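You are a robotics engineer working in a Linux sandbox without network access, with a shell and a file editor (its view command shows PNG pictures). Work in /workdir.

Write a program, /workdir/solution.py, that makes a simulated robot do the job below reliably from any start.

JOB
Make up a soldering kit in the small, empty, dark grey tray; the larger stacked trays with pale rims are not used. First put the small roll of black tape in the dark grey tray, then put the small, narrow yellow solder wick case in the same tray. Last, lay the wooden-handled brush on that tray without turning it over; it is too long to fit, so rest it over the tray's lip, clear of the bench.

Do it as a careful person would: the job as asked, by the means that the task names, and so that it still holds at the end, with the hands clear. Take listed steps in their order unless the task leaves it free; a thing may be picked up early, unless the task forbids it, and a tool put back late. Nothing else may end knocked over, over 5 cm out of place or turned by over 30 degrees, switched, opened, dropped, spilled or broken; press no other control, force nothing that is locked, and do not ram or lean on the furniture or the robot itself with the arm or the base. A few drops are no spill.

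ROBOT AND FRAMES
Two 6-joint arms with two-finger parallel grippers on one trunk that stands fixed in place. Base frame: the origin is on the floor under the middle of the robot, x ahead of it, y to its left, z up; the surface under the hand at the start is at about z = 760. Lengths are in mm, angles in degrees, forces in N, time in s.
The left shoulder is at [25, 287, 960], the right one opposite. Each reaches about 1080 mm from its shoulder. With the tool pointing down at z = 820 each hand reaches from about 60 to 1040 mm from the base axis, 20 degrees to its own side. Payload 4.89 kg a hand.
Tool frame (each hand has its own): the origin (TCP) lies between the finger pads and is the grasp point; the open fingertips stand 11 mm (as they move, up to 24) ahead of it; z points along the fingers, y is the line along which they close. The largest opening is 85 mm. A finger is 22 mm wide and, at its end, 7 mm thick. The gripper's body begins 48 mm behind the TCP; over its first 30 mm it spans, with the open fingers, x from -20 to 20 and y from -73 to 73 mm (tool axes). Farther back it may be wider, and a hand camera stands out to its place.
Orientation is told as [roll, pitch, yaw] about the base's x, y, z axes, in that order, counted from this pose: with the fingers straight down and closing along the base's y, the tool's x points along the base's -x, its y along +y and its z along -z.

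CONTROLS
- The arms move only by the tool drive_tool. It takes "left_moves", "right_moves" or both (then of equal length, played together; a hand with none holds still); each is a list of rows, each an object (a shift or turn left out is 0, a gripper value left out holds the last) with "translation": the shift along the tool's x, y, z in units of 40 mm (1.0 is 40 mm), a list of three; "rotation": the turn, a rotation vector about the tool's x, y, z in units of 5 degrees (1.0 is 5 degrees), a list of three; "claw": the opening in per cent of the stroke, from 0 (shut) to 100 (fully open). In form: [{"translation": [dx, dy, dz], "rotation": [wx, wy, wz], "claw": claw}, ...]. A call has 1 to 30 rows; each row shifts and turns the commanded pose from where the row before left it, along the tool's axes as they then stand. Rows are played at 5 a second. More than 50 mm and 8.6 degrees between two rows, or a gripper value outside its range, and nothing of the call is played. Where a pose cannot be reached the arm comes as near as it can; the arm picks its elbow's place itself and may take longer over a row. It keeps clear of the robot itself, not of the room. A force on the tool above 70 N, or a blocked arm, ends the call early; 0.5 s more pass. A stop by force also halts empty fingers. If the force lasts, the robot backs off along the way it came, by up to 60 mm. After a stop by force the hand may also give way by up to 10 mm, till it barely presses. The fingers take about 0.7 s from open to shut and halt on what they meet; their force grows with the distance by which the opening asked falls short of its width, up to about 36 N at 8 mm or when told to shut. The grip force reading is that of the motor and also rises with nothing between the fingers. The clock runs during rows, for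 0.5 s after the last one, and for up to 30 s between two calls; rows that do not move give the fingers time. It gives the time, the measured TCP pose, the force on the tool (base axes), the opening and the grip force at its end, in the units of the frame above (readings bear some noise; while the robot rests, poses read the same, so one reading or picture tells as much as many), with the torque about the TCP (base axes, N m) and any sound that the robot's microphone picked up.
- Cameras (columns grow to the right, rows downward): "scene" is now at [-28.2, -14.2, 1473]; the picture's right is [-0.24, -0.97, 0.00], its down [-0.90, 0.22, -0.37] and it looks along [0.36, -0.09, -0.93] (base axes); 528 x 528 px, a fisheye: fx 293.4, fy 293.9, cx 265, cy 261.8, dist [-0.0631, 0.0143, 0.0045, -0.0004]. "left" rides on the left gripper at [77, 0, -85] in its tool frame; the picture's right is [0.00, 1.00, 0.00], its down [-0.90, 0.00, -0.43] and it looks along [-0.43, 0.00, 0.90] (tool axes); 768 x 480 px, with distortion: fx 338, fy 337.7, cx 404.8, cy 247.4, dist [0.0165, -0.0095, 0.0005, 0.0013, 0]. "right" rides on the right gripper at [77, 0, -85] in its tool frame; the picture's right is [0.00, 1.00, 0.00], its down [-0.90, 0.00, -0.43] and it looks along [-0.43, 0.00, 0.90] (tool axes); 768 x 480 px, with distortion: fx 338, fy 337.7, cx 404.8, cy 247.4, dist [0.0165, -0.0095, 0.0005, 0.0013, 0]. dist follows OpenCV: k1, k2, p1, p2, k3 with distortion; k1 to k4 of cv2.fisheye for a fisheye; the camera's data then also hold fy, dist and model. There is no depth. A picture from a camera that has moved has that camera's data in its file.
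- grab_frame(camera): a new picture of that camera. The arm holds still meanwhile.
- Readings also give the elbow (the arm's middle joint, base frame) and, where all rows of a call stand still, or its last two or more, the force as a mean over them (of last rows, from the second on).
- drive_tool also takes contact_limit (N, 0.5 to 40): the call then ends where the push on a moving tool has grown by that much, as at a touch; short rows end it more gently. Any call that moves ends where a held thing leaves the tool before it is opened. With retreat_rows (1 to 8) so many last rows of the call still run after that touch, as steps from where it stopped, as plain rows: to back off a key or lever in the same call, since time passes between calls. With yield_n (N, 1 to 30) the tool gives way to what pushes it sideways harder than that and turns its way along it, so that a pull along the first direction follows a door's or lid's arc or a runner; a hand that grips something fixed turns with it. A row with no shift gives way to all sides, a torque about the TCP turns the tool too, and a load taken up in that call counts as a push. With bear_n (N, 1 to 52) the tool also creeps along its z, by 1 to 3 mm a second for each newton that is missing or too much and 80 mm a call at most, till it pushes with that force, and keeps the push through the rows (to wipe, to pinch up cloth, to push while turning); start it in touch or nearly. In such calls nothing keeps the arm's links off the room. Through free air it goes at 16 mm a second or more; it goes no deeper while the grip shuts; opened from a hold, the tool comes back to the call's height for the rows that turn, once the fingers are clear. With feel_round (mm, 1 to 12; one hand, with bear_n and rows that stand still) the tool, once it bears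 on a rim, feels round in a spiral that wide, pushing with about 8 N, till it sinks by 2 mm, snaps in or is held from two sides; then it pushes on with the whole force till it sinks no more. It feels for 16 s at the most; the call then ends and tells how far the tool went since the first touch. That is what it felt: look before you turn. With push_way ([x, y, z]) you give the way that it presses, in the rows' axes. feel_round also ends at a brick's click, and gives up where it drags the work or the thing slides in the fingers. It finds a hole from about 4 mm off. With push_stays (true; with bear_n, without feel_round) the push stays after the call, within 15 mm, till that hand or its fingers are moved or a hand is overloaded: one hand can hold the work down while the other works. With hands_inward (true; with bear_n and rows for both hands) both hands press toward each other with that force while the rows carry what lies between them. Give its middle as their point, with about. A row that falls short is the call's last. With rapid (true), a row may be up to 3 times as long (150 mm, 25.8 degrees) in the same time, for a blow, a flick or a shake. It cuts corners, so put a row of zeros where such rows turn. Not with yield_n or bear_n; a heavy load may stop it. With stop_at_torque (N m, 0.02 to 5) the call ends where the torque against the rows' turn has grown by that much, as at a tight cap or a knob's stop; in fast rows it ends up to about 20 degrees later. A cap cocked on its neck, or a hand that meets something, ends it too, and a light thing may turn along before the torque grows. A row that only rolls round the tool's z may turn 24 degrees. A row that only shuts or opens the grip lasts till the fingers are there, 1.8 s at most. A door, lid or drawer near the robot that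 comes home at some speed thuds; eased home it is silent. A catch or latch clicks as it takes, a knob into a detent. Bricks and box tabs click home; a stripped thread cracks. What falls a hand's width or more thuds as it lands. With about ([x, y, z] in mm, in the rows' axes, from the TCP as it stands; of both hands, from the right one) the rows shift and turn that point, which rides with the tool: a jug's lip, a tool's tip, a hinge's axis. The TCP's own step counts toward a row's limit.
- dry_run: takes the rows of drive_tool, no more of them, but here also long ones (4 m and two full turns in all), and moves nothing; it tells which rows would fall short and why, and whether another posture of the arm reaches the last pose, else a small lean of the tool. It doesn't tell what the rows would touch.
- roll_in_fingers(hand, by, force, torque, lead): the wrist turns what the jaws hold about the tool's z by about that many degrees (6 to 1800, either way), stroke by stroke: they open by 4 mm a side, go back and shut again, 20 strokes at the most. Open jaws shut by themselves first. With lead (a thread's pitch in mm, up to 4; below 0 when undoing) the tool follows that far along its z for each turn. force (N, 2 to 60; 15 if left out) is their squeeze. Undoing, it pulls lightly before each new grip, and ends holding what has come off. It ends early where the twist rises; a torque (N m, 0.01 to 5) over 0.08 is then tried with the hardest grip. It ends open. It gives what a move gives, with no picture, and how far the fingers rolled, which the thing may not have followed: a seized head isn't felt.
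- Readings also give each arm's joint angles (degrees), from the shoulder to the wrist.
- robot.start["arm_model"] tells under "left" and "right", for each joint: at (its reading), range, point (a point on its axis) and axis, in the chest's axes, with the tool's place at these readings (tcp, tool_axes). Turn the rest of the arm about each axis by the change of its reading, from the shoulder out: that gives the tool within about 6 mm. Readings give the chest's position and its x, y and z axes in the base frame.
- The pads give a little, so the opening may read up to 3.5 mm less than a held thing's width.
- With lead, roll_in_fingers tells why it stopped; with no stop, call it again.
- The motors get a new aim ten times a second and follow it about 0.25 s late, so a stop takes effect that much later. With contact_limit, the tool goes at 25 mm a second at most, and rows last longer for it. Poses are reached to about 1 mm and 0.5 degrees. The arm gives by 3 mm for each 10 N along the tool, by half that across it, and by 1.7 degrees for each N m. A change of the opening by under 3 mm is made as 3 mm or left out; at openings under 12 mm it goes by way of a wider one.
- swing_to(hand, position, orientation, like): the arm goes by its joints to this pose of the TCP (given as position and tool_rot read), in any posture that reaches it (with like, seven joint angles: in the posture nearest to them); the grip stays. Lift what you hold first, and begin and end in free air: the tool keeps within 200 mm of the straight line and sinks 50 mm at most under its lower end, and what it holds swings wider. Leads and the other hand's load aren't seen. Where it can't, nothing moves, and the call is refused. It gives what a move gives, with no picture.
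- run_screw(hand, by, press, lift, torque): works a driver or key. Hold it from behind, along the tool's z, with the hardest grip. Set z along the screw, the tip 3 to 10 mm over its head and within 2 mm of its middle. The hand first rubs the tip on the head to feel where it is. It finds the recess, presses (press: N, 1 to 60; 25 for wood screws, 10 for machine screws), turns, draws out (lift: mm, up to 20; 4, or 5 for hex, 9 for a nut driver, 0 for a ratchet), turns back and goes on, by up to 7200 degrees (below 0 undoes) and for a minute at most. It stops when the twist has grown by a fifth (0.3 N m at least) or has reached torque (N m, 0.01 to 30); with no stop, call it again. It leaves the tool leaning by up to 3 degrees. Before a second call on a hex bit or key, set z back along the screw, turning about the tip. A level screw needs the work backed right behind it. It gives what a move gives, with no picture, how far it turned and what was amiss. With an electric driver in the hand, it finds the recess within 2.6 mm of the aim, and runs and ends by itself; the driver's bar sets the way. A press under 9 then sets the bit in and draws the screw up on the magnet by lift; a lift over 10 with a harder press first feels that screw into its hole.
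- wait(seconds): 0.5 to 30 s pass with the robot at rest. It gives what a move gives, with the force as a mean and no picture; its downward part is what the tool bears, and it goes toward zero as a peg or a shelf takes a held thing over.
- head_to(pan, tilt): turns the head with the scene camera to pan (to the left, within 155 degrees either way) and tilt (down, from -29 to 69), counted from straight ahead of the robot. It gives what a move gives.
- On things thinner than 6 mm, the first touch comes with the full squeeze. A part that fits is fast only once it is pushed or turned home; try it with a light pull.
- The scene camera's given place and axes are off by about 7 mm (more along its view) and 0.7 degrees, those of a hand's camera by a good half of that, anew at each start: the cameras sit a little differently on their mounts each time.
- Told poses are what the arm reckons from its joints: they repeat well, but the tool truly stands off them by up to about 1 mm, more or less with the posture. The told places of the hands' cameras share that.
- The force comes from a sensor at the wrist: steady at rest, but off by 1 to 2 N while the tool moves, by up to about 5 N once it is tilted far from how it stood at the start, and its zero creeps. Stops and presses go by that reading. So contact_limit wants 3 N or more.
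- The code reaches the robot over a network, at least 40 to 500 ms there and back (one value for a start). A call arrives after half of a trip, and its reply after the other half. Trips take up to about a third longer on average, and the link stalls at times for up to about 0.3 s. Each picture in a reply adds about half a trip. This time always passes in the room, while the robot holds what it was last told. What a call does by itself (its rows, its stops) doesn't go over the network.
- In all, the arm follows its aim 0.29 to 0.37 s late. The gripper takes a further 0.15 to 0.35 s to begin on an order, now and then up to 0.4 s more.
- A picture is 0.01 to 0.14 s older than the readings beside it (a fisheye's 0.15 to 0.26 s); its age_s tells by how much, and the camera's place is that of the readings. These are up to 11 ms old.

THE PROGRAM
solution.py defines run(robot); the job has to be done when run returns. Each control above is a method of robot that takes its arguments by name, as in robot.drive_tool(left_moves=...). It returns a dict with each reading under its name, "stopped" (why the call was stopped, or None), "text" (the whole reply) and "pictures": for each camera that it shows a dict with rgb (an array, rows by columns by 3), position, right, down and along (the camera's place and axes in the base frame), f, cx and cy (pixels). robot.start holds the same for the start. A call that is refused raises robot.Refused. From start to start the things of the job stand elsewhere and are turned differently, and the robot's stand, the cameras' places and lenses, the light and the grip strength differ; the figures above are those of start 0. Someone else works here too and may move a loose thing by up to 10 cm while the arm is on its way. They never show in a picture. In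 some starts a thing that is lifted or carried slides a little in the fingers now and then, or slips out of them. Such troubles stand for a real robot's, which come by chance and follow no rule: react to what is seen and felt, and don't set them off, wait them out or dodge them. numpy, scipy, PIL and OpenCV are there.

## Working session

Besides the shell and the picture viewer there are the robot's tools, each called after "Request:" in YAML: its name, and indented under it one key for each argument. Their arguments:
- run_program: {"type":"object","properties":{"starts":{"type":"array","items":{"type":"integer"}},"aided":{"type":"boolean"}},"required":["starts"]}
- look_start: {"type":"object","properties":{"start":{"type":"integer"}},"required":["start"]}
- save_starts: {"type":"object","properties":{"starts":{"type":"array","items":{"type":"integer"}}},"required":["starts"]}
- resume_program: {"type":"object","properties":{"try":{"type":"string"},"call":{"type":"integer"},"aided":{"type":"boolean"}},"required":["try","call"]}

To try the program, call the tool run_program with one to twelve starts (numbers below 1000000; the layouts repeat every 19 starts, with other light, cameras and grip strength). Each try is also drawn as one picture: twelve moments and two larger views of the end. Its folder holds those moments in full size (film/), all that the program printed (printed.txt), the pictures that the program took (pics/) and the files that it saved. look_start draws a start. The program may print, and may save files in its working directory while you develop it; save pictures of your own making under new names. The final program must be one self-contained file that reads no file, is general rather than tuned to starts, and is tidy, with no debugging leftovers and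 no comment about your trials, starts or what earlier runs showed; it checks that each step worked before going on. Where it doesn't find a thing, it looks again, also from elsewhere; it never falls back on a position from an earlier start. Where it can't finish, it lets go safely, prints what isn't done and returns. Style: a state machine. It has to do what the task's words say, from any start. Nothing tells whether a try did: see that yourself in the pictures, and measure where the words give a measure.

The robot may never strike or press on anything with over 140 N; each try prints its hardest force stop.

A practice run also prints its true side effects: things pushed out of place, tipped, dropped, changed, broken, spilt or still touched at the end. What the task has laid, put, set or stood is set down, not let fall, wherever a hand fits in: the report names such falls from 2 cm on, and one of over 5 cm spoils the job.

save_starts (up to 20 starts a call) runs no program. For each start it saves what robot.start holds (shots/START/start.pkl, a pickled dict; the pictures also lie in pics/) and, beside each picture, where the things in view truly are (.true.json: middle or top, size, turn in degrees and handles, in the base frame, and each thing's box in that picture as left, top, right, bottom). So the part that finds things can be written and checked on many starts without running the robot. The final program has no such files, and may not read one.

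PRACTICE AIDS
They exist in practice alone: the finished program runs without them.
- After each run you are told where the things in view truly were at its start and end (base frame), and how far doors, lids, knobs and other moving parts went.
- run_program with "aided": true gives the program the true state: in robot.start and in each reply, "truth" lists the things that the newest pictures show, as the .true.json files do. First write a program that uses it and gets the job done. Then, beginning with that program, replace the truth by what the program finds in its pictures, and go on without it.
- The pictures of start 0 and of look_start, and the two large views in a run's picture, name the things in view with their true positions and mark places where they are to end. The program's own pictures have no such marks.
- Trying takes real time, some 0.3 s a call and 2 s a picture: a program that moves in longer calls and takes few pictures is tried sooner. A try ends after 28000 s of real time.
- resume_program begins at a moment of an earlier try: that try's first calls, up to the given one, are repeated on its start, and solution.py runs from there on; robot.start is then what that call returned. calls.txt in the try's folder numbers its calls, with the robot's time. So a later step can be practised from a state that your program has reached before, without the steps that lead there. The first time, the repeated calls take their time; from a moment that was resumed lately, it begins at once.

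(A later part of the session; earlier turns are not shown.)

```bash
cd /workdir; sed -n 1,480p solution.py
```

```text
"""Make up the soldering kit: the tape, then the wick case, go in the dark tray; the brush is laid across its lip.

Things are found by fitting their outlines to the hand cameras' pictures, laid flat on the bench.
A state machine then takes, carries and sets down one thing after the other, and checks every step.
"""
import itertools
from collections import Counter
from dataclasses import dataclass, replace
from enum import Enum, auto

import cv2
import numpy as np
from scipy.spatial.transform import Rotation

BENCH_Z = 760.0
TRAY_FLOOR_Z = BENCH_Z + 4
TRAY_LIP_Z = BENCH_Z + 16
HOVER_Z = BENCH_Z + 180
WORK_AREA = ((540, 0), (290, 640))        # middle and half size of the part of the bench that is searched
LOOKOUTS = ((450, -300, 1100), (450, 300, 1100), (500, -20, 1100), (560, -330, 1020), (520, 250, 1020),
            (380, -150, 1020), (380, 150, 1020), (600, -80, 1020), (400, -420, 1020), (420, 430, 1020))
PARKING = {"left": (280, 480, 1100), "right": (280, -480, 1100)}

FULL_GAP = 85.0
FINGERS_DOWN = np.diag([-1.0, 1.0, -1.0])
LOW_CARRY_Z = BENCH_Z + 36                # of a carried thing's underside, where the way is clear
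HIGH_CARRY_Z = BENCH_Z + 62               # and where it leads over clutter
MOST_TRIES = 8                            # for each thing


# ---------------------------------------------------------------- geometry

def wrap(angle, period=360.0):
    return (angle + period / 2) % period - period / 2


def turn(points, angle):
    """Turn points (..., 2) about the origin by an angle, or an array of angles, in degrees."""
    points = np.asarray(points, float)
    cos, sin = np.cos(np.radians(angle)), np.sin(np.radians(angle))
    x, y = points[..., 0], points[..., 1]
    return np.stack([cos * x - sin * y, sin * x + cos * y], -1)


def bearing(xy):
    """The hand's yaw at which its camera, over this place, is on the robot's side."""
    return float(np.degrees(np.arctan2(xy[1], xy[0])))


def handy_yaw(xy, yaw):
    """Of the two yaws along a line, the one nearer to the bearing."""
    return bearing(xy) + wrap(yaw - bearing(xy), 180)


def tool_axes(rpy):
    return Rotation.from_euler("xyz", rpy, degrees=True).as_matrix() @ FINGERS_DOWN


def tip_reach(gap):
    """How far the fingertips stand ahead of the TCP at this opening."""
    return float(np.interp(gap, [0, 20, 30, 42, 55, 70, 85], [23.5, 23.6, 23.2, 21.8, 19.5, 15.8, 10.4]))


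def grid(*axes):
    return np.array(list(itertools.product(*axes)), float)


def box(length, width):
    return np.array([[1, -1], [1, 1], [-1, 1], [-1, -1]]) * [length / 2, width / 2]


def disc(diameter):
    return turn([diameter / 2, 0], np.arange(0, 360, 22.5))


def hole(diameter):
    return disc(diameter)[::-1]


def mirrored(*profile):
    return [(x, -y) for x, y in profile] + list(reversed(profile))


def wheel_heights(points):
    """The heights of an upright wheel's lower and upper rim over the points of its outline."""
    radius = points[:, 0].max()
    rise = np.sqrt(np.clip(radius ** 2 - points[:, 0] ** 2, 0, None))
    return radius - rise, radius + rise


@dataclass(frozen=True)
class Spot:
    """A place and a heading, the level it lies on, and how well an outline in a picture bears them out."""
    xy: np.ndarray
    yaw: float
    level: float = BENCH_Z
    outline: "Outline" = None
    match: float = 0.0
    seen: float = 0.0

    def to_base(self, local):
        return self.xy + turn(local, self.yaw)

    def to_local(self, xy):
        return turn(np.asarray(xy) - self.xy, -self.yaw)

    def distance(self, other):
        return float(np.linalg.norm(self.xy - other.xy))


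# ------------------------------------------------------------------ things

class Outline:
    """A thing's patches as seen from above, and how they stand out from their ground.

    heights: of the edges that face the camera and of those that face away, or a function that gives them by point
    period: the turn after which it looks the same (0: round)
    shade, contrast: the map in which its edges show, and by how much
    match: the least share of the outline that has to lie on such edges
    dark, yellow: how dark it is at least, and the range of its yellowness
    bare: how much it counts that the ground around it is bare
    """

    def __init__(self, patches, heights, period, shade, contrast, match, dark=-9.0, yellow=(-9.0, 9.0), bare=0.0):
        self.patches = [np.array(patch, float) for patch in patches]
        self.period, self.shade, self.contrast = period, shade, contrast
        self.match, self.dark, self.yellow, self.bare = match, dark, yellow, bare
        self.corners = np.vstack(self.patches)
        self.length, self.width = np.ptp(self.corners, axis=0)
        points, normals = [], []
        for patch in self.patches:
            for start, end in zip(patch, np.roll(patch, -1, 0)):
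                length = np.linalg.norm(end - start)
                count = int(np.ceil(1.3 * np.sqrt(length)))
                points += [start + (end - start) * (i + 1) / (count + 1) for i in range(count)]
                normals += [turn(end - start, -90) / length] * count
        self.points, self.normals = np.array(points), np.array(normals)
        self.heights = heights(self.points) if callable(heights) else heights
        self.sides = np.round(np.arctan2(self.normals[:, 1], self.normals[:, 0]) / (np.pi / 2)).astype(int) % 4


@dataclass(frozen=True)
class Thing:
    name: str
    height: float
    width: float                          # between the fingers
    on_bench: Outline
    on_tray: Outline = None
    rest_z: float = TRAY_FLOOR_Z          # of its underside, once it is in place


WOOD_AND_BRISTLES = [mirrored((-77, 3.5), (-70, 8.3), (-60, 9), (7, 7.3)), mirrored((54, 9.5), (76, 11.5))]
TRAY_INSIDE = np.array([124.0, 84.0])

TRAY = Thing("the dark grey tray", 16, 90,
             Outline([box(128.5, 88.5)], (0, 15), 180, "dark", 0.5, match=0.66, dark=0.8, yellow=(-0.4, 0.15)))
TAPE = Thing("the tape", 16, 35.5,
             Outline([disc(35.5)], (0, 16), 0, "dark", 0.6, match=0.82, dark=1.0, yellow=(-0.25, 0.25), bare=0.3),
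             Outline([disc(35.5), hole(18)], (0, 16), 0, "dark", 0.25, match=0.6, dark=0.2))
CASE = Thing("the solder wick case", 8, 10.3,
             Outline([box(48, 10)], (0, 8), 180, "unblue", 0.2, match=0.81, yellow=(0.08, 9), bare=0.6),
             Outline([box(46, 9)], (8, 8), 180, "red", 0.25, match=0.78, yellow=(0.12, 9)))
BRUSH = Thing("the brush", 12, 18.0,
              Outline(WOOD_AND_BRISTLES, (8, 8), 360, "yellow", 0.15, match=0.72, yellow=(0.25, 9), bare=0.2),
              Outline(WOOD_AND_BRISTLES, (8, 8), 360, "yellow", 0.15, match=0.7, yellow=(0.2, 9)), TRAY_LIP_Z - 1)
KIT = (TAPE, CASE, BRUSH)
TAPE_ON_EDGE = Outline([box(35, 16)], wheel_heights, 180, "dark", 0.4, match=0.85, dark=0.5, yellow=(-0.25, 0.25))


# ------------------------------------------------------------------ vision

def read_at(image, xy):
    """Bilinear samples of an image at points (rows, columns, 2); NaN outside it."""
    xy = xy.astype(np.float32)
    return cv2.remap(image, xy[..., 0], xy[..., 1], cv2.INTER_LINEAR, borderValue=(np.nan,) * 4)


def round_kernel(size):
    return cv2.getStructuringElement(cv2.MORPH_ELLIPSE, (size, size))


def distance_from(mask):
    return cv2.distanceTransform(np.uint8(~mask), cv2.DIST_L2, 3).clip(0, 100)


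def best_of(spots):
    return max(filter(None, spots), key=lambda spot: spot.match + 0.3 * spot.seen, default=None)


class Camera:
    """A hand camera: its lens, and its mount in the tool frame as checked against the fingertips."""

    def __init__(self, picture, position, rpy):
        tool = tool_axes(rpy)
        self.lens = picture
        self.axes = self.axes_of(picture) @ tool
        self.told_place = tool.T @ (np.asarray(picture["position"]) - position)
        self.shift = np.zeros(3)
        self.checked = False
        self.brightest = 0.0

    @staticmethod
    def axes_of(picture):
        return np.array([picture["right"], picture["down"], picture["along"]], float)

    def pixels(self, rays):
        """Pixels of rays given in the camera's axes."""
        depth = np.maximum(rays[..., 2], 1e-3)
        x, y = (np.clip(rays[..., i] / depth, -1.8, 1.8) for i in (0, 1))
        k1, k2, p1, p2, k3 = self.lens["dist"]
        r2 = x * x + y * y
        radial = 1 + r2 * (k1 + r2 * (k2 + r2 * k3))
        u = x * radial + 2 * p1 * x * y + p2 * (r2 + 2 * x * x)
        v = y * radial + 2 * p2 * x * y + p1 * (r2 + 2 * y * y)
        return np.stack([u * self.lens["f"] + self.lens["cx"], v * self.lens["fy"] + self.lens["cy"]], -1)

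    def tool_pixels(self, points, shift):
        return self.pixels((points - self.told_place - shift) @ self.axes.T)

    def check_mount(self, picture):
        """Find the camera's shift on its mount that lays the open pads' edges on those in the pictures so far."""
        grey = picture["rgb"].mean(2)
        self.brightest = np.maximum(self.brightest, grey / (np.percentile(grey, 75) + 1)).clip(0, 1)
        grey = cv2.GaussianBlur(self.brightest.astype(np.float32), (0, 0), 1.0)
        inner, tip = FULL_GAP / 2, tip_reach(FULL_GAP)
        edges = [((10.3, inner + 1, tip - 0.8), (10.3, inner + 6, tip - 0.8), (0.6, 0, 0.8)),
                 ((11, inner + 7.4, tip - 3), (11, inner + 7.4, tip - 10), (0, 1, 0)),
                 ((8, inner, tip), (-7, inner, tip), (0, -1, 0)),
                 ((-11, inner, tip - 4), (-11, inner, tip - 20), (0, -1, 0))]
        points = np.concatenate([np.linspace(a, b, 8) * [1, side, 1] for side in (1, -1) for a, b, _ in edges])
        normals = np.repeat([np.multiply(n, [1, side, 1]) for side in (1, -1) for _, _, n in edges], 8, axis=0)
        shift = np.zeros(3)
        for step, count in ((1.0, 12), (0.5, 3), (0.2, 3)):
            span = step * np.arange(-count, count + 1)
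            shifts = (shift + grid(span, span, span))[:, None]
            reach = max(step, 0.6) * normals
            steps = (read_at(grey, self.tool_pixels(points + reach, shifts))
                     - read_at(grey, self.tool_pixels(points - reach, shifts)))
            best = np.argmax(np.nan_to_num(steps).mean(1))
            shift = shifts[best, 0]
        if np.mean(steps[best] > 0.15) > 0.8:
            self.shift, self.checked = shift, True

    def gripper_mask(self, shape, gap):
        """The pixels that the gripper covers at this opening."""
        inner, tip = gap / 2, tip_reach(gap)
        pad = grid((-12, 12), (inner - 0.7, inner + 8.5), (tip + 1, tip - 39))
        back = grid((-9, 9), (inner + 14,), (tip - 10,)), grid((-14, 14), (inner + 22,), (tip - 40,))
        links = grid((-20, 20), (inner - 2, inner + 32), (tip - 40,)), grid((-20, 20), (inner / 2, 78), (-45,))
        mask = np.zeros(shape, np.uint8)
        for side in (1, -1):
            for part in (np.vstack([pad, *back]), np.vstack(links)):
                corners = self.tool_pixels(part * [1, side, 1], self.shift).astype(np.int32)
                cv2.fillConvexPoly(mask, cv2.convexHull(corners), 1)
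        mask[-8:] = 1
        return mask > 0


class View:
    """One picture of a hand camera, with the gripper blanked out."""

    def __init__(self, camera, picture, gap):
        self.camera = camera
        self.axes = camera.axes_of(picture)
        self.origin = np.asarray(picture["position"]) + self.axes.T @ camera.axes @ camera.shift
        self.rgb = picture["rgb"].astype(np.float32)
        self.rgb[camera.gripper_mask(self.rgb.shape[:2], gap)] = np.nan


class Plan:
    """A view laid flat on a level plane, at a millimetre a pixel; columns run along x, rows along y."""

    def __init__(self, view, middle, half, level=BENCH_Z, within=None):
        self.level, self.corner = level, np.round(np.subtract(middle, half))
        self.eye, self.eye_height = view.origin[:2], view.origin[2] - level
        xs, ys = np.meshgrid(*(c + np.arange(2 * h + 1) for c, h in zip(self.corner, np.broadcast_to(half, 2))))
        rays = (np.stack([xs, ys, np.full_like(xs, level)], -1) - view.origin) @ view.axes.T
        rgb = read_at(view.rgb, view.camera.pixels(rays.astype(np.float32)))
        self.hidden = np.isnan(rgb[..., 0])
        if within is not None:
            self.hidden |= ~self.covered(within, 0)
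        shown = rgb[~self.hidden][::7]
        ground = np.percentile(shown, 70, axis=0) if len(shown) else np.full(3, 128.0)
        rgb[self.hidden] = ground
        self.log = np.log((cv2.GaussianBlur(rgb, (0, 0), 0.6) + 8) / (ground + 8)).astype(np.float32)

    def shade(self, name):
        """A map that is high on a thing and low on its ground, and NaN where the view is hidden."""
        red, green, blue = cv2.split(self.log)
        if name == "dark":
            shade = -(red + green + blue) / 3
        elif name == "yellow":
            shade = (red + green) / 2 - blue
        elif name == "red":
            shade = red
        else:
            shade = cv2.morphologyEx(-blue, cv2.MORPH_CLOSE, round_kernel(11))
        return np.where(self.hidden, np.float32(np.nan), shade)

    def cast(self, xy, height):
        """The pixels at which points at a height above the plane show."""
        scale = self.eye_height / (self.eye_height - np.asarray(height, float))
        return self.eye + (xy - self.eye) * scale[..., None] - self.corner

    def covered(self, corners, *heights):
        """The pixels covered by a convex body with these corners at these heights."""
        mask = np.zeros(self.hidden.shape, np.uint8)
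        pixels = np.vstack([self.cast(corners, height) for height in heights])
        cv2.fillConvexPoly(mask, cv2.convexHull(np.round(pixels).astype(np.int32)), 1)
        return mask > 0

    def hide(self, thing, spot, margin):
        """Blank out a thing that lies, or is held, at this spot."""
        bottom = spot.level - self.level
        body = self.covered(spot.to_base(thing.on_bench.corners), bottom, bottom + thing.height)
        self.hidden |= cv2.dilate(np.uint8(body), round_kernel(2 * margin + 1)) > 0
        self.log[self.hidden] = 0

    def beside_edges(self, outline, shade, poses, offsets):
        """For each pose (x, y, yaw), the shade at these distances outside each point of the outline."""
        points = poses[:, None, :2] + turn(outline.points, poses[:, 2:])
        normals = turn(outline.normals, poses[:, 2:])
        facing = np.sum(normals * (self.eye - points), -1) > 0
        pixels = self.cast(points, np.where(facing, *outline.heights))
        return [read_at(shade, pixels + offset * normals) for offset in offsets]

    def fit(self, outline, guess, shade):
        """Slide and turn the outline from a guess till it lies on the edges; each of its four sides counts alike."""
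        pose = np.array([*guess.xy, guess.yaw])
        on_side = np.eye(4)[outline.sides]
        for step in (np.clip(outline.width / 15, 2, 4), 1.5, 0.75, 0.3):
            twists = np.degrees(step / (outline.length / 2)) * np.arange(-2, 3) if outline.period else [0]
            moves = grid(step * np.arange(-4, 5), step * np.arange(-3, 4), twists)
            poses = pose + np.column_stack([turn(moves[:, :2], pose[2]), moves[:, 2]])
            inner, outer = self.beside_edges(outline, shade, poses, np.array([-1, 1]) * max(step, 1.0))
            steps = np.arcsinh((inner - outer) / outline.contrast).clip(-0.5, 2.5)
            sides = np.nan_to_num(steps) @ on_side / (~np.isnan(steps) @ on_side + 2)
            pose = poses[np.argmax(sides.mean(1) - 0.01 * np.linalg.norm(poses[:, :2] - guess.xy, axis=1))]
        reach = 2 if outline.length < 100 else 3.5
        inner, outer = self.beside_edges(outline, shade, pose[None], (-reach, reach + 0.5))
        steps = np.clip((inner - outer)[0] / outline.contrast, 0, 1)
        seen = ~np.isnan(steps)
        sides = [steps[seen & (outline.sides == side)] for side in range(4)]
        sides = [side.mean() for side in sides if len(side) > 3] or [0.0]
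        return Spot(pose[:2], pose[2], self.level, outline, (np.mean(sides) + np.min(sides)) / 2, seen.mean())

    def guesses(self, outline, shade, count=8):
        """The places and turns, on a coarse grid, at which most of the outline lies on edges."""
        cell = 2 if outline.length < 100 else 3
        pad = int(outline.length / cell)
        rows, columns = shade[::cell, ::cell].shape
        places = self.corner + cell * np.stack(np.meshgrid(np.arange(columns), np.arange(rows)), -1)
        footprint = np.minimum(*(read_at(shade, self.cast(places, np.mean(height))) for height in outline.heights))
        footprint = np.pad(footprint / outline.contrast, pad, constant_values=np.nan)

        def shifted(offset):
            column, row = pad + np.round(offset / cell).astype(int)
            return footprint[row:row + rows, column:column + columns]

        yaws, scores = np.arange(0, outline.period or 1, 7.5), []
        for yaw in yaws:
            sides = np.zeros((4, rows, columns), np.float32)
            reaches = turn(outline.normals, yaw) * (cell + 1.5)
            for point, reach, side in zip(turn(outline.points, yaw), reaches, outline.sides):
                sides[side] += np.fmin(np.fmax(shifted(point - reach) - shifted(point + reach), 0), 1)
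            sides /= np.bincount(outline.sides)[:, None, None]
            scores.append((sides.mean(0) + sides.min(0)) / 2)
        best, which = cv2.blur(np.max(scores, 0), (3, 3)), np.argmax(scores, 0)
        for _ in range(count):
            _, peak, _, (column, row) = cv2.minMaxLoc(best)
            if peak < 0.25:
                break
            cv2.circle(best, (column, row), int(outline.length / 3 / cell), 0, -1)
            yield Spot(places[row, column], float(yaws[which[row, column]]))

    def likeness(self, outline, spot):
        """From 0 to 1: whether the patch is as dark and as yellow as it should be, with bare ground around it."""
        pose = np.array([[*spot.xy, spot.yaw]])
        values = []
        for name in ("dark", "yellow"):
            inner, outer = (v[~np.isnan(v)] for v in self.beside_edges(outline, self.shade(name), pose, (-3, 7)))
            if not (len(inner) and len(outer)):
                return 0.0
            values.append((np.median(inner) - np.median(outer), outer))
        (dark, outer_dark), (yellow, outer_yellow) = values
        if dark < outline.dark or not outline.yellow[0] <= yellow <= outline.yellow[1]:
            return 0.0
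        return 1 - outline.bare * np.mean((np.abs(outer_dark) > 0.55) | (np.abs(outer_yellow) > 0.2))

    def search(self, outline, slack=0.0, least_seen=0.85):
        """The spot at which the outline and its colours match best; None if they match nowhere."""
        shade = self.shade(outline.shade)
        spots = [self.fit(outline, guess, shade) for guess in self.guesses(outline, shade)]
        spots = [replace(spot, match=spot.match * self.likeness(outline, spot))
                 for spot in spots if spot.seen >= least_seen and spot.match >= outline.match - slack]
        return best_of(spot for spot in spots if spot.match >= outline.match - slack)

    def follow(self, outline, *guesses):
        """The outline near where it is expected, even if partly hidden or in shadow; None if it isn't there."""
        shade = self.shade(outline.shade)
        spots = [self.fit(outline, guess, shade) for guess in guesses]
        return best_of(spot for spot in spots if spot.match >= outline.match - 0.1 and spot.seen >= 0.3)

    def room(self):
        """Each pixel's distance from the nearest sharp edge, as of clutter on the bench; specks don't count."""
        log = cv2.GaussianBlur(self.log, (0, 0), 1.0)
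        slope = np.hypot(cv2.Sobel(log, -1, 1, 0), cv2.Sobel(log, -1, 0, 1)).max(2) / 8
        edges = (slope > 0.05) & (cv2.dilate(np.uint8(self.hidden), round_kernel(5)) == 0)
        _, labels, boxes, _ = cv2.connectedComponentsWithStats(np.uint8(edges))
        return distance_from(edges & (boxes[:, 2:4].max(1) > 13)[labels])


# ------------------------------------------------------------------- hands

class Blocked(Exception):
    """A move through free air was stopped."""


class Hand:
    """One arm with its gripper and its camera; the fingers always point down."""

    def __init__(self, robot, side):
        self.robot, self.side = robot, side
        self.load = None
        self.read(robot.start)
        self.camera = Camera(robot.start["pictures"][side], self.position, self.rpy)
        self.view_of(robot.start["pictures"][side])

    def read(self, reply):
        self.position = np.array(reply[f"{self.side}_position"], float)
        self.rpy = np.array(reply[f"{self.side}_tool_rot"], float)
        self.gap = reply[f"{self.side}_finger_gap"]
        self.spot, self.z = Spot(self.position[:2], self.rpy[2]), self.position[2]

    def view_of(self, picture):
        if self.gap > FULL_GAP - 1 and not self.camera.checked:
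            self.camera.check_mount(picture)
        return View(self.camera, picture, self.gap)

    def look(self):
        return self.view_of(self.robot.grab_frame(camera=self.side)["pictures"][self.side])

    def play(self, rows, **options):
        """Play the rows, and note a load that is lost on the way; gives the reason for any other stop."""
        for first in range(0, len(rows), 30):
            reply = self.robot.drive_tool(**{f"{self.side}_moves": rows[first:first + 30]}, **options)
            self.read(reply)
            slipped = "left the tool" in (reply["stopped"] or "")
            if slipped or (self.load and self.gap < 0.55 * self.load.width):
                self.load = None
                return None
            if reply["stopped"]:
                return reply["stopped"]
        return None

    def rows_to(self, spot, z, weights, **extra):
        """Rows along the straight line to a pose, each as long as its weight."""
        shift, twist = np.array([*spot.xy, z]) - self.position, np.array([0, 0, spot.yaw]) - self.rpy
        shares = np.cumsum([0, *weights]) / np.sum(weights)
        axes = [tool_axes(self.rpy + twist * share) for share in shares]
        return [{"translation": (before.T @ shift * share / 40).tolist(),
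                 "rotation": (Rotation.from_matrix(before.T @ after).as_rotvec(degrees=True) / 5).tolist(), **extra}
                for before, after, share in zip(axes, axes[1:], np.diff(shares))]

    def rows_needed(self, spot, z, stride):
        return max(np.linalg.norm([*spot.xy, z] - self.position) / stride, abs(spot.yaw - self.spot.yaw) / 8, 1)

    def move(self, spot, z, gap=None):
        """Go straight to a pose through free air, easing in and out."""
        needed = self.rows_needed(spot, z, 25 if self.load else 40)
        weights = [0.4, *[1] * int(np.ceil(needed - 1)), 0.5, 0.15]
        claw = {} if gap is None else {"claw": 100 * gap / FULL_GAP}
        stopped = self.play(self.rows_to(spot, z, weights, **claw))
        if stopped:
            raise Blocked(stopped)

    def feel_to(self, spot, z, gently=False):
        """Go straight to a pose by feel; whether the hand got there without meeting anything."""
        stride, limit = (0.8, 3) if gently else (4, 5)
        rows = self.rows_to(spot, z, [1] * int(np.ceil(self.rows_needed(spot, z, stride))))
```

```bash
cd /workdir; sed -n 481,1000p solution.py
```

```text
        return self.play(rows, contact_limit=limit) is None

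    def touch_down(self, spot, z):
        """Lower the load till it rests, which it should with the TCP at this height; whether it touched anything."""
        if not self.feel_to(spot, z + 14):
            return True
        return self.load is not None and not self.feel_to(spot, z - 8, gently=True)

    def rise(self, z):
        if self.z < z - 5:
            self.move(self.spot, z)

    def shut_on(self, thing):
        """Shut the fingers; whether what stops them is as wide as the thing."""
        self.play([{"claw": 0}])
        self.load = thing if 0.65 * thing.width < self.gap < thing.width + 5 else None
        return self.load is not None

    def open_to(self, gap):
        self.load = None
        self.play([{"claw": 100 * gap / FULL_GAP}])

    def park(self):
        *xy, z = PARKING[self.side]
        place = Spot(np.array(xy, float), 0.0)
        if self.spot.distance(place) > 10:
            self.rise(HOVER_Z)
            self.move(place, z, FULL_GAP)


# --------------------------------------------------------------------- job

class State(Enum):
    SURVEY = auto()
    SEARCH = auto()
    INSPECT = auto()
    LOCATE = auto()
    TIP_OVER = auto()
    REACH = auto()
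    GRIP = auto()
    CARRY = auto()
    SET_DOWN = auto()
    PUT_BACK = auto()
    FINISH = auto()
    END = auto()


class Job:
    """The state machine: each state is the method of its name, which gives the next state."""

    def __init__(self, robot):
        self.robot = robot
        self.hands = {side: Hand(robot, side) for side in ("left", "right")}
        self.hand = self.hands["right"]
        self.thing = TRAY                 # what is being looked for or handled
        self.spots = {}                   # where each thing was last seen
        self.cluttered = np.ones(2 * np.flip(WORK_AREA[1]) + 1, bool)    # wherever no bare bench has been seen
        self.done = {}                    # the things that are in place, with their spots in the tray's frame
        self.laid = {}                    # likewise, things that were set down by touch but not yet seen there
        self.tries = Counter()
        self.lookouts = []                # still to be tried in this search
        self.slack = 0.0                  # by how much a match may fall short in this search
        self.grasp = self.opening = None  # the hand's spot and gap for taking the thing
        self.balked = []                  # grasps at which the fingers met something
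        self.in_hand = None               # the held thing in the hand's frame, its level counted from the TCP
        self.approaches = 0               # to the tray, with the thing that is held
        self.trouble = None

    def run(self):
        state = State.SURVEY
        while state is not State.END:
            try:
                state = getattr(self, state.name.lower())()
            except (Blocked, self.robot.Refused) as error:
                state = State.END if state is State.FINISH else self.give_up(f"a move failed: {error}")
        for thing in KIT:
            print(f"{thing.name}: {'in place' if thing in self.done else 'NOT DONE'}")
        if self.trouble:
            print(f"stopped early: {self.trouble}")

    # States

    def survey(self):
        """Look over the bench with both hands."""
        views = []
        for side, (*xy, z) in (("left", LOOKOUTS[1]), ("right", LOOKOUTS[0])):
            self.hands[side].move(Spot(np.array(xy, float), 0.0), z, FULL_GAP)
            views.append(self.hands[side].look())
        plans = [Plan(view, *WORK_AREA) for view in views]
        for thing in (TRAY, *KIT):
            self.spots[thing] = best_of(plan.search(thing.on_bench) for plan in plans)
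        for view in views:
            self.map_clutter(view)
        self.use("right")
        return self.turn_to(TRAY)

    def search(self):
        """Look for a missing thing from the next lookout; a weak match counts only near where it was last seen."""
        if not self.lookouts:
            return self.give_up(f"{self.thing.name} was not found")
        (*xy, z), self.slack = self.lookouts.pop(0)
        if abs(xy[1]) > 160:
            self.use("left" if xy[1] > 0 else "right")
        self.hand.move(Spot(np.array(xy, float), 0.0), z, FULL_GAP)
        spot = self.spots[self.thing]
        area = (spot.xy, 170) if spot and self.slack else WORK_AREA
        if not self.sight(self.hand.look(), *area):
            return State.SEARCH
        return State.INSPECT if self.thing is TRAY else State.LOCATE

    def inspect(self):
        """Look into the tray, and go on with the first thing that isn't in its place."""
        for twist in (0, 45, -45):
            view = self.hover(twist)
            if view is None:
                return State.SEARCH
            self.check_contents(view)
            self.map_clutter(view)
            if not self.laid:
                break
        self.done.update(self.laid)
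        self.laid.clear()
        missing = [thing for thing in KIT if thing not in self.done]
        return self.turn_to(missing[0]) if missing else State.FINISH

    def locate(self):
        """Pin the thing down from close above, and choose a grasp with room for the fingers."""
        if self.tries[self.thing] >= MOST_TRIES:
            return self.give_up(f"{self.thing.name} could not be put in its place")
        self.use(self.side_for(self.spots[self.thing]))
        view = self.hover()
        if view is None:
            return State.SEARCH
        self.tries[self.thing] += 1
        if self.spots[self.thing].outline is TAPE_ON_EDGE:
            return State.TIP_OVER
        self.map_clutter(view)
        self.grasp, self.opening = self.choose_grasp(view)
        return State.REACH

    def tip_over(self):
        """The tape stands on its edge: ease it over, away from the wall, with a rising push just under its top."""
        hand, spot = self.hand, self.spots[TAPE]
        way = max((1, -1), key=lambda way: self.room_to_wall(spot, spot.to_base([0, 40 * way])))
        in_tray = np.all(np.abs(self.spots[TRAY].to_local(spot.xy)) < TRAY_INSIDE / 2)
        yaw, z = handy_yaw(spot.xy, spot.yaw + 90), (TRAY_FLOOR_Z if in_tray else BENCH_Z) + 29.5 + tip_reach(0)
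        before, after = (Spot(spot.to_base([0, way * across]), yaw) for across in (-27, 12))
        hand.move(before, HOVER_Z, 0)
        if hand.feel_to(before, z + 5) and hand.feel_to(before, z, gently=True):
            hand.feel_to(after, z + 7, gently=True)
        hand.rise(HOVER_Z)
        return self.turn_to(TRAY)

    def reach(self):
        """Bring the open fingers down round the thing, with a last look on the way."""
        hand, thing, spot = self.hand, self.thing, self.spots[self.thing]
        highest = spot.level + tip_reach(thing.width) + thing.height / 2 + 0.3
        underside = min(spot.level, TRAY_FLOOR_Z + 4) if thing is BRUSH else spot.level      # a brush may slope
        z = underside + tip_reach(thing.width) + 1.3
        hand.move(self.grasp, HOVER_Z, self.opening)
        if hand.feel_to(self.grasp, highest + 23):
            seen = self.plan_for(hand.look(), thing, spot.xy, 110, spot.level).follow(spot.outline, spot)
            if seen and seen.distance(spot) < 7:
                self.spots[thing], self.grasp = seen, replace(self.grasp, xy=self.grasp.xy + seen.xy - spot.xy)
            elif self.tries[thing] <= 2:
                return self.start_over("is not seen where it was")
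            if hand.feel_to(self.grasp, highest + 15) and hand.feel_to(self.grasp, highest + 2):
                hand.feel_to(self.grasp, z, gently=True)
        if hand.z > highest:
            self.balked.append(self.grasp)
            return self.start_over("was not reached: the hand met something")
        return State.GRIP

    def grip(self):
        """Shut the fingers on the thing and lift it."""
        hand, thing, spot = self.hand, self.thing, self.spots[self.thing]
        if not hand.shut_on(thing):
            return self.start_over("was not between the fingers")
        along = hand.spot.to_local(spot.xy)[0]
        facing = 0.0 if abs(wrap(spot.yaw - hand.spot.yaw)) < 90 else 180.0
        self.in_hand, self.approaches = Spot(np.array([along, 0.0]), facing, spot.level - hand.z), 0
        hand.rise(LOW_CARRY_Z - self.in_hand.level)
        return State.CARRY if hand.load else self.slipped()

    def carry(self):
        """Bring the thing over its place, and follow the tray if it stands elsewhere by now."""
        self.approaches += 1
        self.carry_to(self.aim())
        if not self.hand.load:
            return self.slipped()
        if not self.check_aim() or self.approaches > 6:
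            return State.PUT_BACK
        return State.SET_DOWN if self.aim().distance(self.hand.spot) < 10 else State.CARRY

    def set_down(self):
        """Lower the thing till it rests, and let go only if that is over its place."""
        hand, thing, aim = self.hand, self.thing, self.aim()
        z = thing.rest_z - self.in_hand.level
        hand.move(aim, hand.z)
        touched = hand.load and hand.touch_down(aim, z)
        if not hand.load:
            return self.slipped()
        tray_seen = self.check_aim()
        on_target = self.aim().distance(hand.spot) < 3 + 3 * self.approaches
        at_height = -5 < hand.z - z < (8.5 if thing is BRUSH else 5)
        if not (touched and on_target and (tray_seen and at_height or self.approaches > 2)):
            return State.CARRY
        if at_height:
            self.laid[thing] = self.slot(thing)
        self.spots[thing] = replace(self.held_spot(), level=thing.rest_z)
        self.let_go()
        return self.turn_to(TRAY)

    def put_back(self):
        """Set the held thing down where it was taken."""
        self.carry_to(self.grasp)
        if not self.hand.load:
            return State.FINISH if self.trouble else self.slipped()
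        self.hand.touch_down(self.grasp, self.spots[self.thing].level - self.in_hand.level)
        self.let_go()
        return State.FINISH if self.trouble else self.turn_to(TRAY)

    def finish(self):
        """Take the hands clear."""
        if self.hand.load:
            self.hand.touch_down(self.hand.spot, BENCH_Z - self.in_hand.level)
            self.let_go()
        for hand in self.hands.values():
            hand.park()
        return State.END

    # Transitions

    def turn_to(self, thing):
        """Begin with a thing at the spot where it was last seen, with a fresh list of lookouts to fall back on."""
        self.thing, self.slack, spot = thing, 0.0, self.spots[thing]
        nearest = sorted(LOOKOUTS, key=lambda lookout: np.linalg.norm(lookout[:2] - spot.xy)) if spot else LOOKOUTS
        self.lookouts = [(lookout, slack) for slack in (0.0, 0.15) for lookout in nearest]
        if spot is None:
            return State.SEARCH
        return State.INSPECT if thing is TRAY else State.LOCATE

    def start_over(self, what):
        """Draw the empty hand back and look again; a thing that lies on the tray may be in its place already."""
        print(f"{self.thing.name} {what}; looking again")
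        if self.hand.gap < self.opening - 3:
            self.hand.open_to(self.opening)
        self.hand.rise(HOVER_Z)
        return self.turn_to(self.thing if self.spots[self.thing].level == BENCH_Z else TRAY)

    def slipped(self):
        self.spots[self.thing] = replace(self.held_spot(), level=BENCH_Z)
        return self.start_over("slipped out of the fingers")

    def give_up(self, why):
        first, self.trouble = self.trouble is None, why
        return State.PUT_BACK if first and self.hand.load else State.FINISH

    # Looking

    def use(self, side):
        self.hand = self.hands[side]
        self.hands["left" if side == "right" else "right"].park()

    def side_for(self, spot):
        """The hand at work, unless the thing or the tray lies too far on the other side."""
        ys = np.array([spot.xy[1], self.spots[TRAY].xy[1]])
        if np.all(ys < 150 if self.hand.side == "right" else ys > -150):
            return self.hand.side
        return "left" if ys.sum() > 0 else "right"

    def hover(self, twist=0.0):
        """A view from close above the thing, whose spot it corrects; None if it isn't to be seen there."""
        for _ in range(3):
            spot = self.spots[self.thing]
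            yaw = bearing(spot.xy) + twist if twist or self.thing in (TRAY, TAPE) else handy_yaw(spot.xy, spot.yaw)
            self.hand.move(Spot(spot.xy, yaw), HOVER_Z, FULL_GAP)
            view = self.hand.look()
            if not self.sight(view, spot.xy, 190, least_seen=0.5):
                return None
            if self.spots[self.thing].distance(spot) < 30:
                return view
        return None

    def sight(self, view, middle, half, least_seen=0.85):
        """Look for the thing at hand, and note its spot; whether it was found."""
        thing = self.thing
        spot = self.find(view, thing, middle, half, least_seen)
        if spot:
            self.note(thing, spot)
        return spot is not None

    def find(self, view, thing, middle, half, least_seen=0.85):
        """The thing's spot on the bench or, once it has been handled, on the tray."""
        spot = None
        if self.tries[thing]:
            if thing is TAPE and thing not in self.done:
                spot = self.fallen_tape(view)
            spot = spot or self.on_tray(view, thing)
        return spot or self.plan_for(view, thing, middle, half).search(thing.on_bench, self.slack, least_seen)

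    def plan_for(self, view, thing, middle, half, level=BENCH_Z):
        """A plan in which the tray doesn't run into a small thing that lies beside it."""
        plan = Plan(view, middle, half, level)
        if thing in (TAPE, CASE) and level == BENCH_Z:
            plan.hide(TRAY, self.spots[TRAY], 3)
        return plan

    def note(self, thing, spot):
        before = self.spots[thing]
        if thing is TRAY and before:
            spot = replace(spot, yaw=before.yaw + wrap(spot.yaw - before.yaw, 180))
        self.spots[thing] = spot

    def fallen_tape(self, view):
        """The tape's spot if it stands on its edge or lies across the tray's wall."""
        upright = Plan(view, self.spots[TAPE].xy, 150).search(TAPE_ON_EDGE)
        on_lip = Plan(view, self.spots[TRAY].xy, 110, TRAY_LIP_Z).search(TAPE.on_tray)
        return upright or (on_lip if on_lip and self.room_to_wall(on_lip, on_lip.xy) < 5 else None)

    def on_tray(self, view, thing):
        """The thing's spot if it lies in or on the tray."""
        tray = self.spots[TRAY]
        if thing is BRUSH:
            spot = Plan(view, tray.xy, 160, thing.rest_z).search(thing.on_tray, self.slack)
            return spot if spot and np.all(np.abs(tray.to_local(spot.xy)) < TRAY_INSIDE / 2 + 3) else None
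        plan = Plan(view, tray.xy, 90, thing.rest_z, within=tray.to_base(box(*(TRAY_INSIDE - 2))))
        flat = plan.search(thing.on_tray, self.slack, least_seen=0.55)
        upright = plan.search(TAPE_ON_EDGE, slack=0.07, least_seen=0.55) if thing is TAPE else None
        return upright if upright and (flat is None or upright.match > flat.match + 0.15) else flat

    def check_contents(self, view):
        """Note which of the things handled so far are seen in their places, or clearly seen to be out of them."""
        tray = self.spots[TRAY]
        for thing in filter(self.tries.get, KIT):
            spot = self.find(view, thing, tray.xy, 190)
            if spot is None or (thing in self.done and spot.match < 0.9):
                continue
            self.laid.pop(thing, None)
            self.spots[thing] = spot
            local = replace(spot, xy=tray.to_local(spot.xy), yaw=spot.yaw - tray.yaw)
            if self.in_place(thing, local):
                self.done[thing] = local
            else:
                self.done.pop(thing, None)

    def check_aim(self):
        """Measure the tray once more, and how the brush lies in the fingers; whether the tray was seen."""
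        view, thing, held, tray = self.hand.look(), self.thing, self.held_spot(), self.spots[TRAY]
        if thing is BRUSH:                # the pads hide most of the case, and the held tape merges with the tray
            guesses = [replace(held, xy=held.to_base([along, 0])) for along in range(-56, 57, 8)]
            seen = Plan(view, held.xy, 150, held.level).follow(thing.on_tray, *guesses)
            if seen and abs(self.hand.spot.to_local(seen.xy)[1]) < 4:
                self.in_hand = replace(self.in_hand, xy=self.hand.spot.to_local(seen.xy) * [1, 0])
        plan = Plan(view, tray.xy, 190)
        plan.hide(thing, self.held_spot(), 4)
        seen = plan.follow(TRAY.on_bench, tray) or plan.search(TRAY.on_bench, least_seen=0.4)
        if seen:
            self.note(TRAY, seen)
        return seen is not None

    def map_clutter(self, view):
        """Note where the view shows anything but the bare bench and the low things of the job."""
        plan = Plan(view, *WORK_AREA)
        shown = ~plan.hidden
        for thing, spot in self.spots.items():
            if spot:
                plan.hide(thing, spot, 10)
        self.cluttered[shown] = ((plan.room() < 1) | (plan.shade("dark") > 0.7))[shown]

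    # Planning

    def choose_grasp(self, view):
        """The hand's spot and opening that leave the fingers the most room."""
        thing, spot = self.thing, self.spots[self.thing]
        plan = Plan(view, spot.xy, 110, spot.level)
        plan.hide(thing, spot, 5)
        room = plan.room()
        if thing is TAPE:
            yaws = [(bearing(spot.xy) + twist, abs(twist) / 300) for twist in range(-90, 90, 15)]
            options = [(Spot(spot.xy + turn([along, 0], yaw), yaw), extra + abs(along) / 4)
                       for yaw, extra in yaws for along in (0, -4, 4)]
        else:
            yaw = handy_yaw(spot.xy, spot.yaw)
            farthest = 18 if thing is CASE else 42
            options = [(Spot(spot.to_base([along, 0]), yaw), abs(along) / 30 + (along / 25) ** 2)
                       for along in range(-farthest, farthest + 1, 6)]

        def cost(grasp, extra, opening):
            across = np.linspace(thing.width / 2 + 3, opening / 2 + 14, 8)
            points = grasp.to_base(grid(np.linspace(-11, 11, 7), [*across, *-across]))
            free = read_at(room, plan.cast(points, 0)[None])[0]
            from_wall = self.room_to_wall(spot, points)
            balked = sum(grasp.distance(old) < 5 and abs(wrap(grasp.yaw - old.yaw, 180)) < 20 for old in self.balked)
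            return np.mean(np.clip(5 - np.fmin(free, from_wall), 0, None) ** 2) + extra + 5 * balked

        choices = [(grasp, extra + tightness, thing.width + spare)
                   for grasp, extra in options for spare, tightness in ((19, 0.0), (10, 0.25), (6, 1.5))]
        grasp, _, opening = min(choices, key=lambda choice: cost(*choice))
        return grasp, opening

    def room_to_wall(self, spot, points):
        """The points' distance from the tray's wall; below zero if they are on its other side than the spot."""
        def outside(xy):
            return np.max(np.abs(self.spots[TRAY].to_local(xy)) - TRAY_INSIDE / 2 - 1.5, axis=-1)

        return np.sign(outside(spot.xy)) * outside(points) - 1.5

    def slot(self, thing):
        """The thing's place in the tray's frame: tape and case share one half, the brush bridges the other."""
        if thing is TAPE:
            return Spot(np.array([25.0, 16.0]), 90.0)
        along, across = self.done[TAPE].xy
        if thing is CASE:
            return Spot(np.array([-28 * np.sign(along), (16 if abs(along) > 19 else -18) * np.sign(across)]), 0.0)
        return Spot(np.array([0.0, -np.clip(38 - abs(across), 18, 28) * np.sign(across)]), 0.0)

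    def in_place(self, thing, local):
        """Whether a thing at this spot in the tray's frame may stay there."""
        if local.level != thing.rest_z or local.outline is TAPE_ON_EDGE:
            return False
        corners = local.to_base(thing.on_bench.corners)
        if thing is BRUSH:
            over_both_lips = min(corners[:, 0].max(), -corners[:, 0].min()) > TRAY_INSIDE[0] / 2 + 4
            return over_both_lips and np.abs(corners[:, 1]).max() < TRAY_INSIDE[1] / 2 + 3
        leeway = -3.5 if thing is TAPE and thing not in self.done else 3      # near the wall, it may lean on the lip
        inside = np.all(np.abs(corners) < TRAY_INSIDE / 2 + leeway)
        return inside and (thing is CASE or abs(local.xy[1]) > 10)

    def aim(self):
        """The hand's spot that puts the held thing over its place."""
        tray, slot = self.spots[TRAY], self.slot(self.thing)
        xy = tray.to_base(slot.xy)
        yaw = self.hand.spot.yaw + wrap(tray.yaw + slot.yaw - self.hand.spot.yaw, 180)
        if abs(yaw - bearing(xy)) > 100:
            yaw = handy_yaw(xy, yaw)
        return Spot(xy - turn(self.in_hand.xy, yaw), yaw)

    def held_spot(self):
        hand = self.hand
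        return Spot(hand.spot.to_base(self.in_hand.xy), hand.spot.yaw + self.in_hand.yaw,
                    hand.z + self.in_hand.level)

    def way_is_clear(self, goal):
        """Whether the fingers and their load pass over no clutter on the straight way to the goal."""
        cluttered = self.cluttered.copy()
        before_bench = np.flatnonzero(cluttered[:, :WORK_AREA[1][0] - 50].mean(0) > 0.8)
        cluttered[:, :before_bench.max(initial=0) + 6] = False
        start, shares = self.hand.spot, np.linspace(0, 1, 50)[:, None]
        body = np.vstack([self.in_hand.to_base(self.thing.on_bench.points), box(22, self.thing.width + 28)])
        sweep = turn(body, start.yaw + shares * (goal.yaw - start.yaw))
        sweep += (start.xy + shares * (goal.xy - start.xy))[:, None]
        return bool(np.all(read_at(distance_from(cluttered), sweep - np.subtract(*WORK_AREA)) > 10))

    # Moving

    def carry_to(self, goal):
        z = (LOW_CARRY_Z if self.way_is_clear(goal) else HIGH_CARRY_Z) - self.in_hand.level
        self.hand.rise(z)
        if self.hand.load:
            self.hand.move(goal, z)

    def let_go(self):
        self.hand.open_to(self.hand.gap + 8)
        self.hand.move(self.hand.spot, self.hand.z + 45)
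        self.hand.rise(HOVER_Z)


def run(robot):
    Job(robot).run()
```

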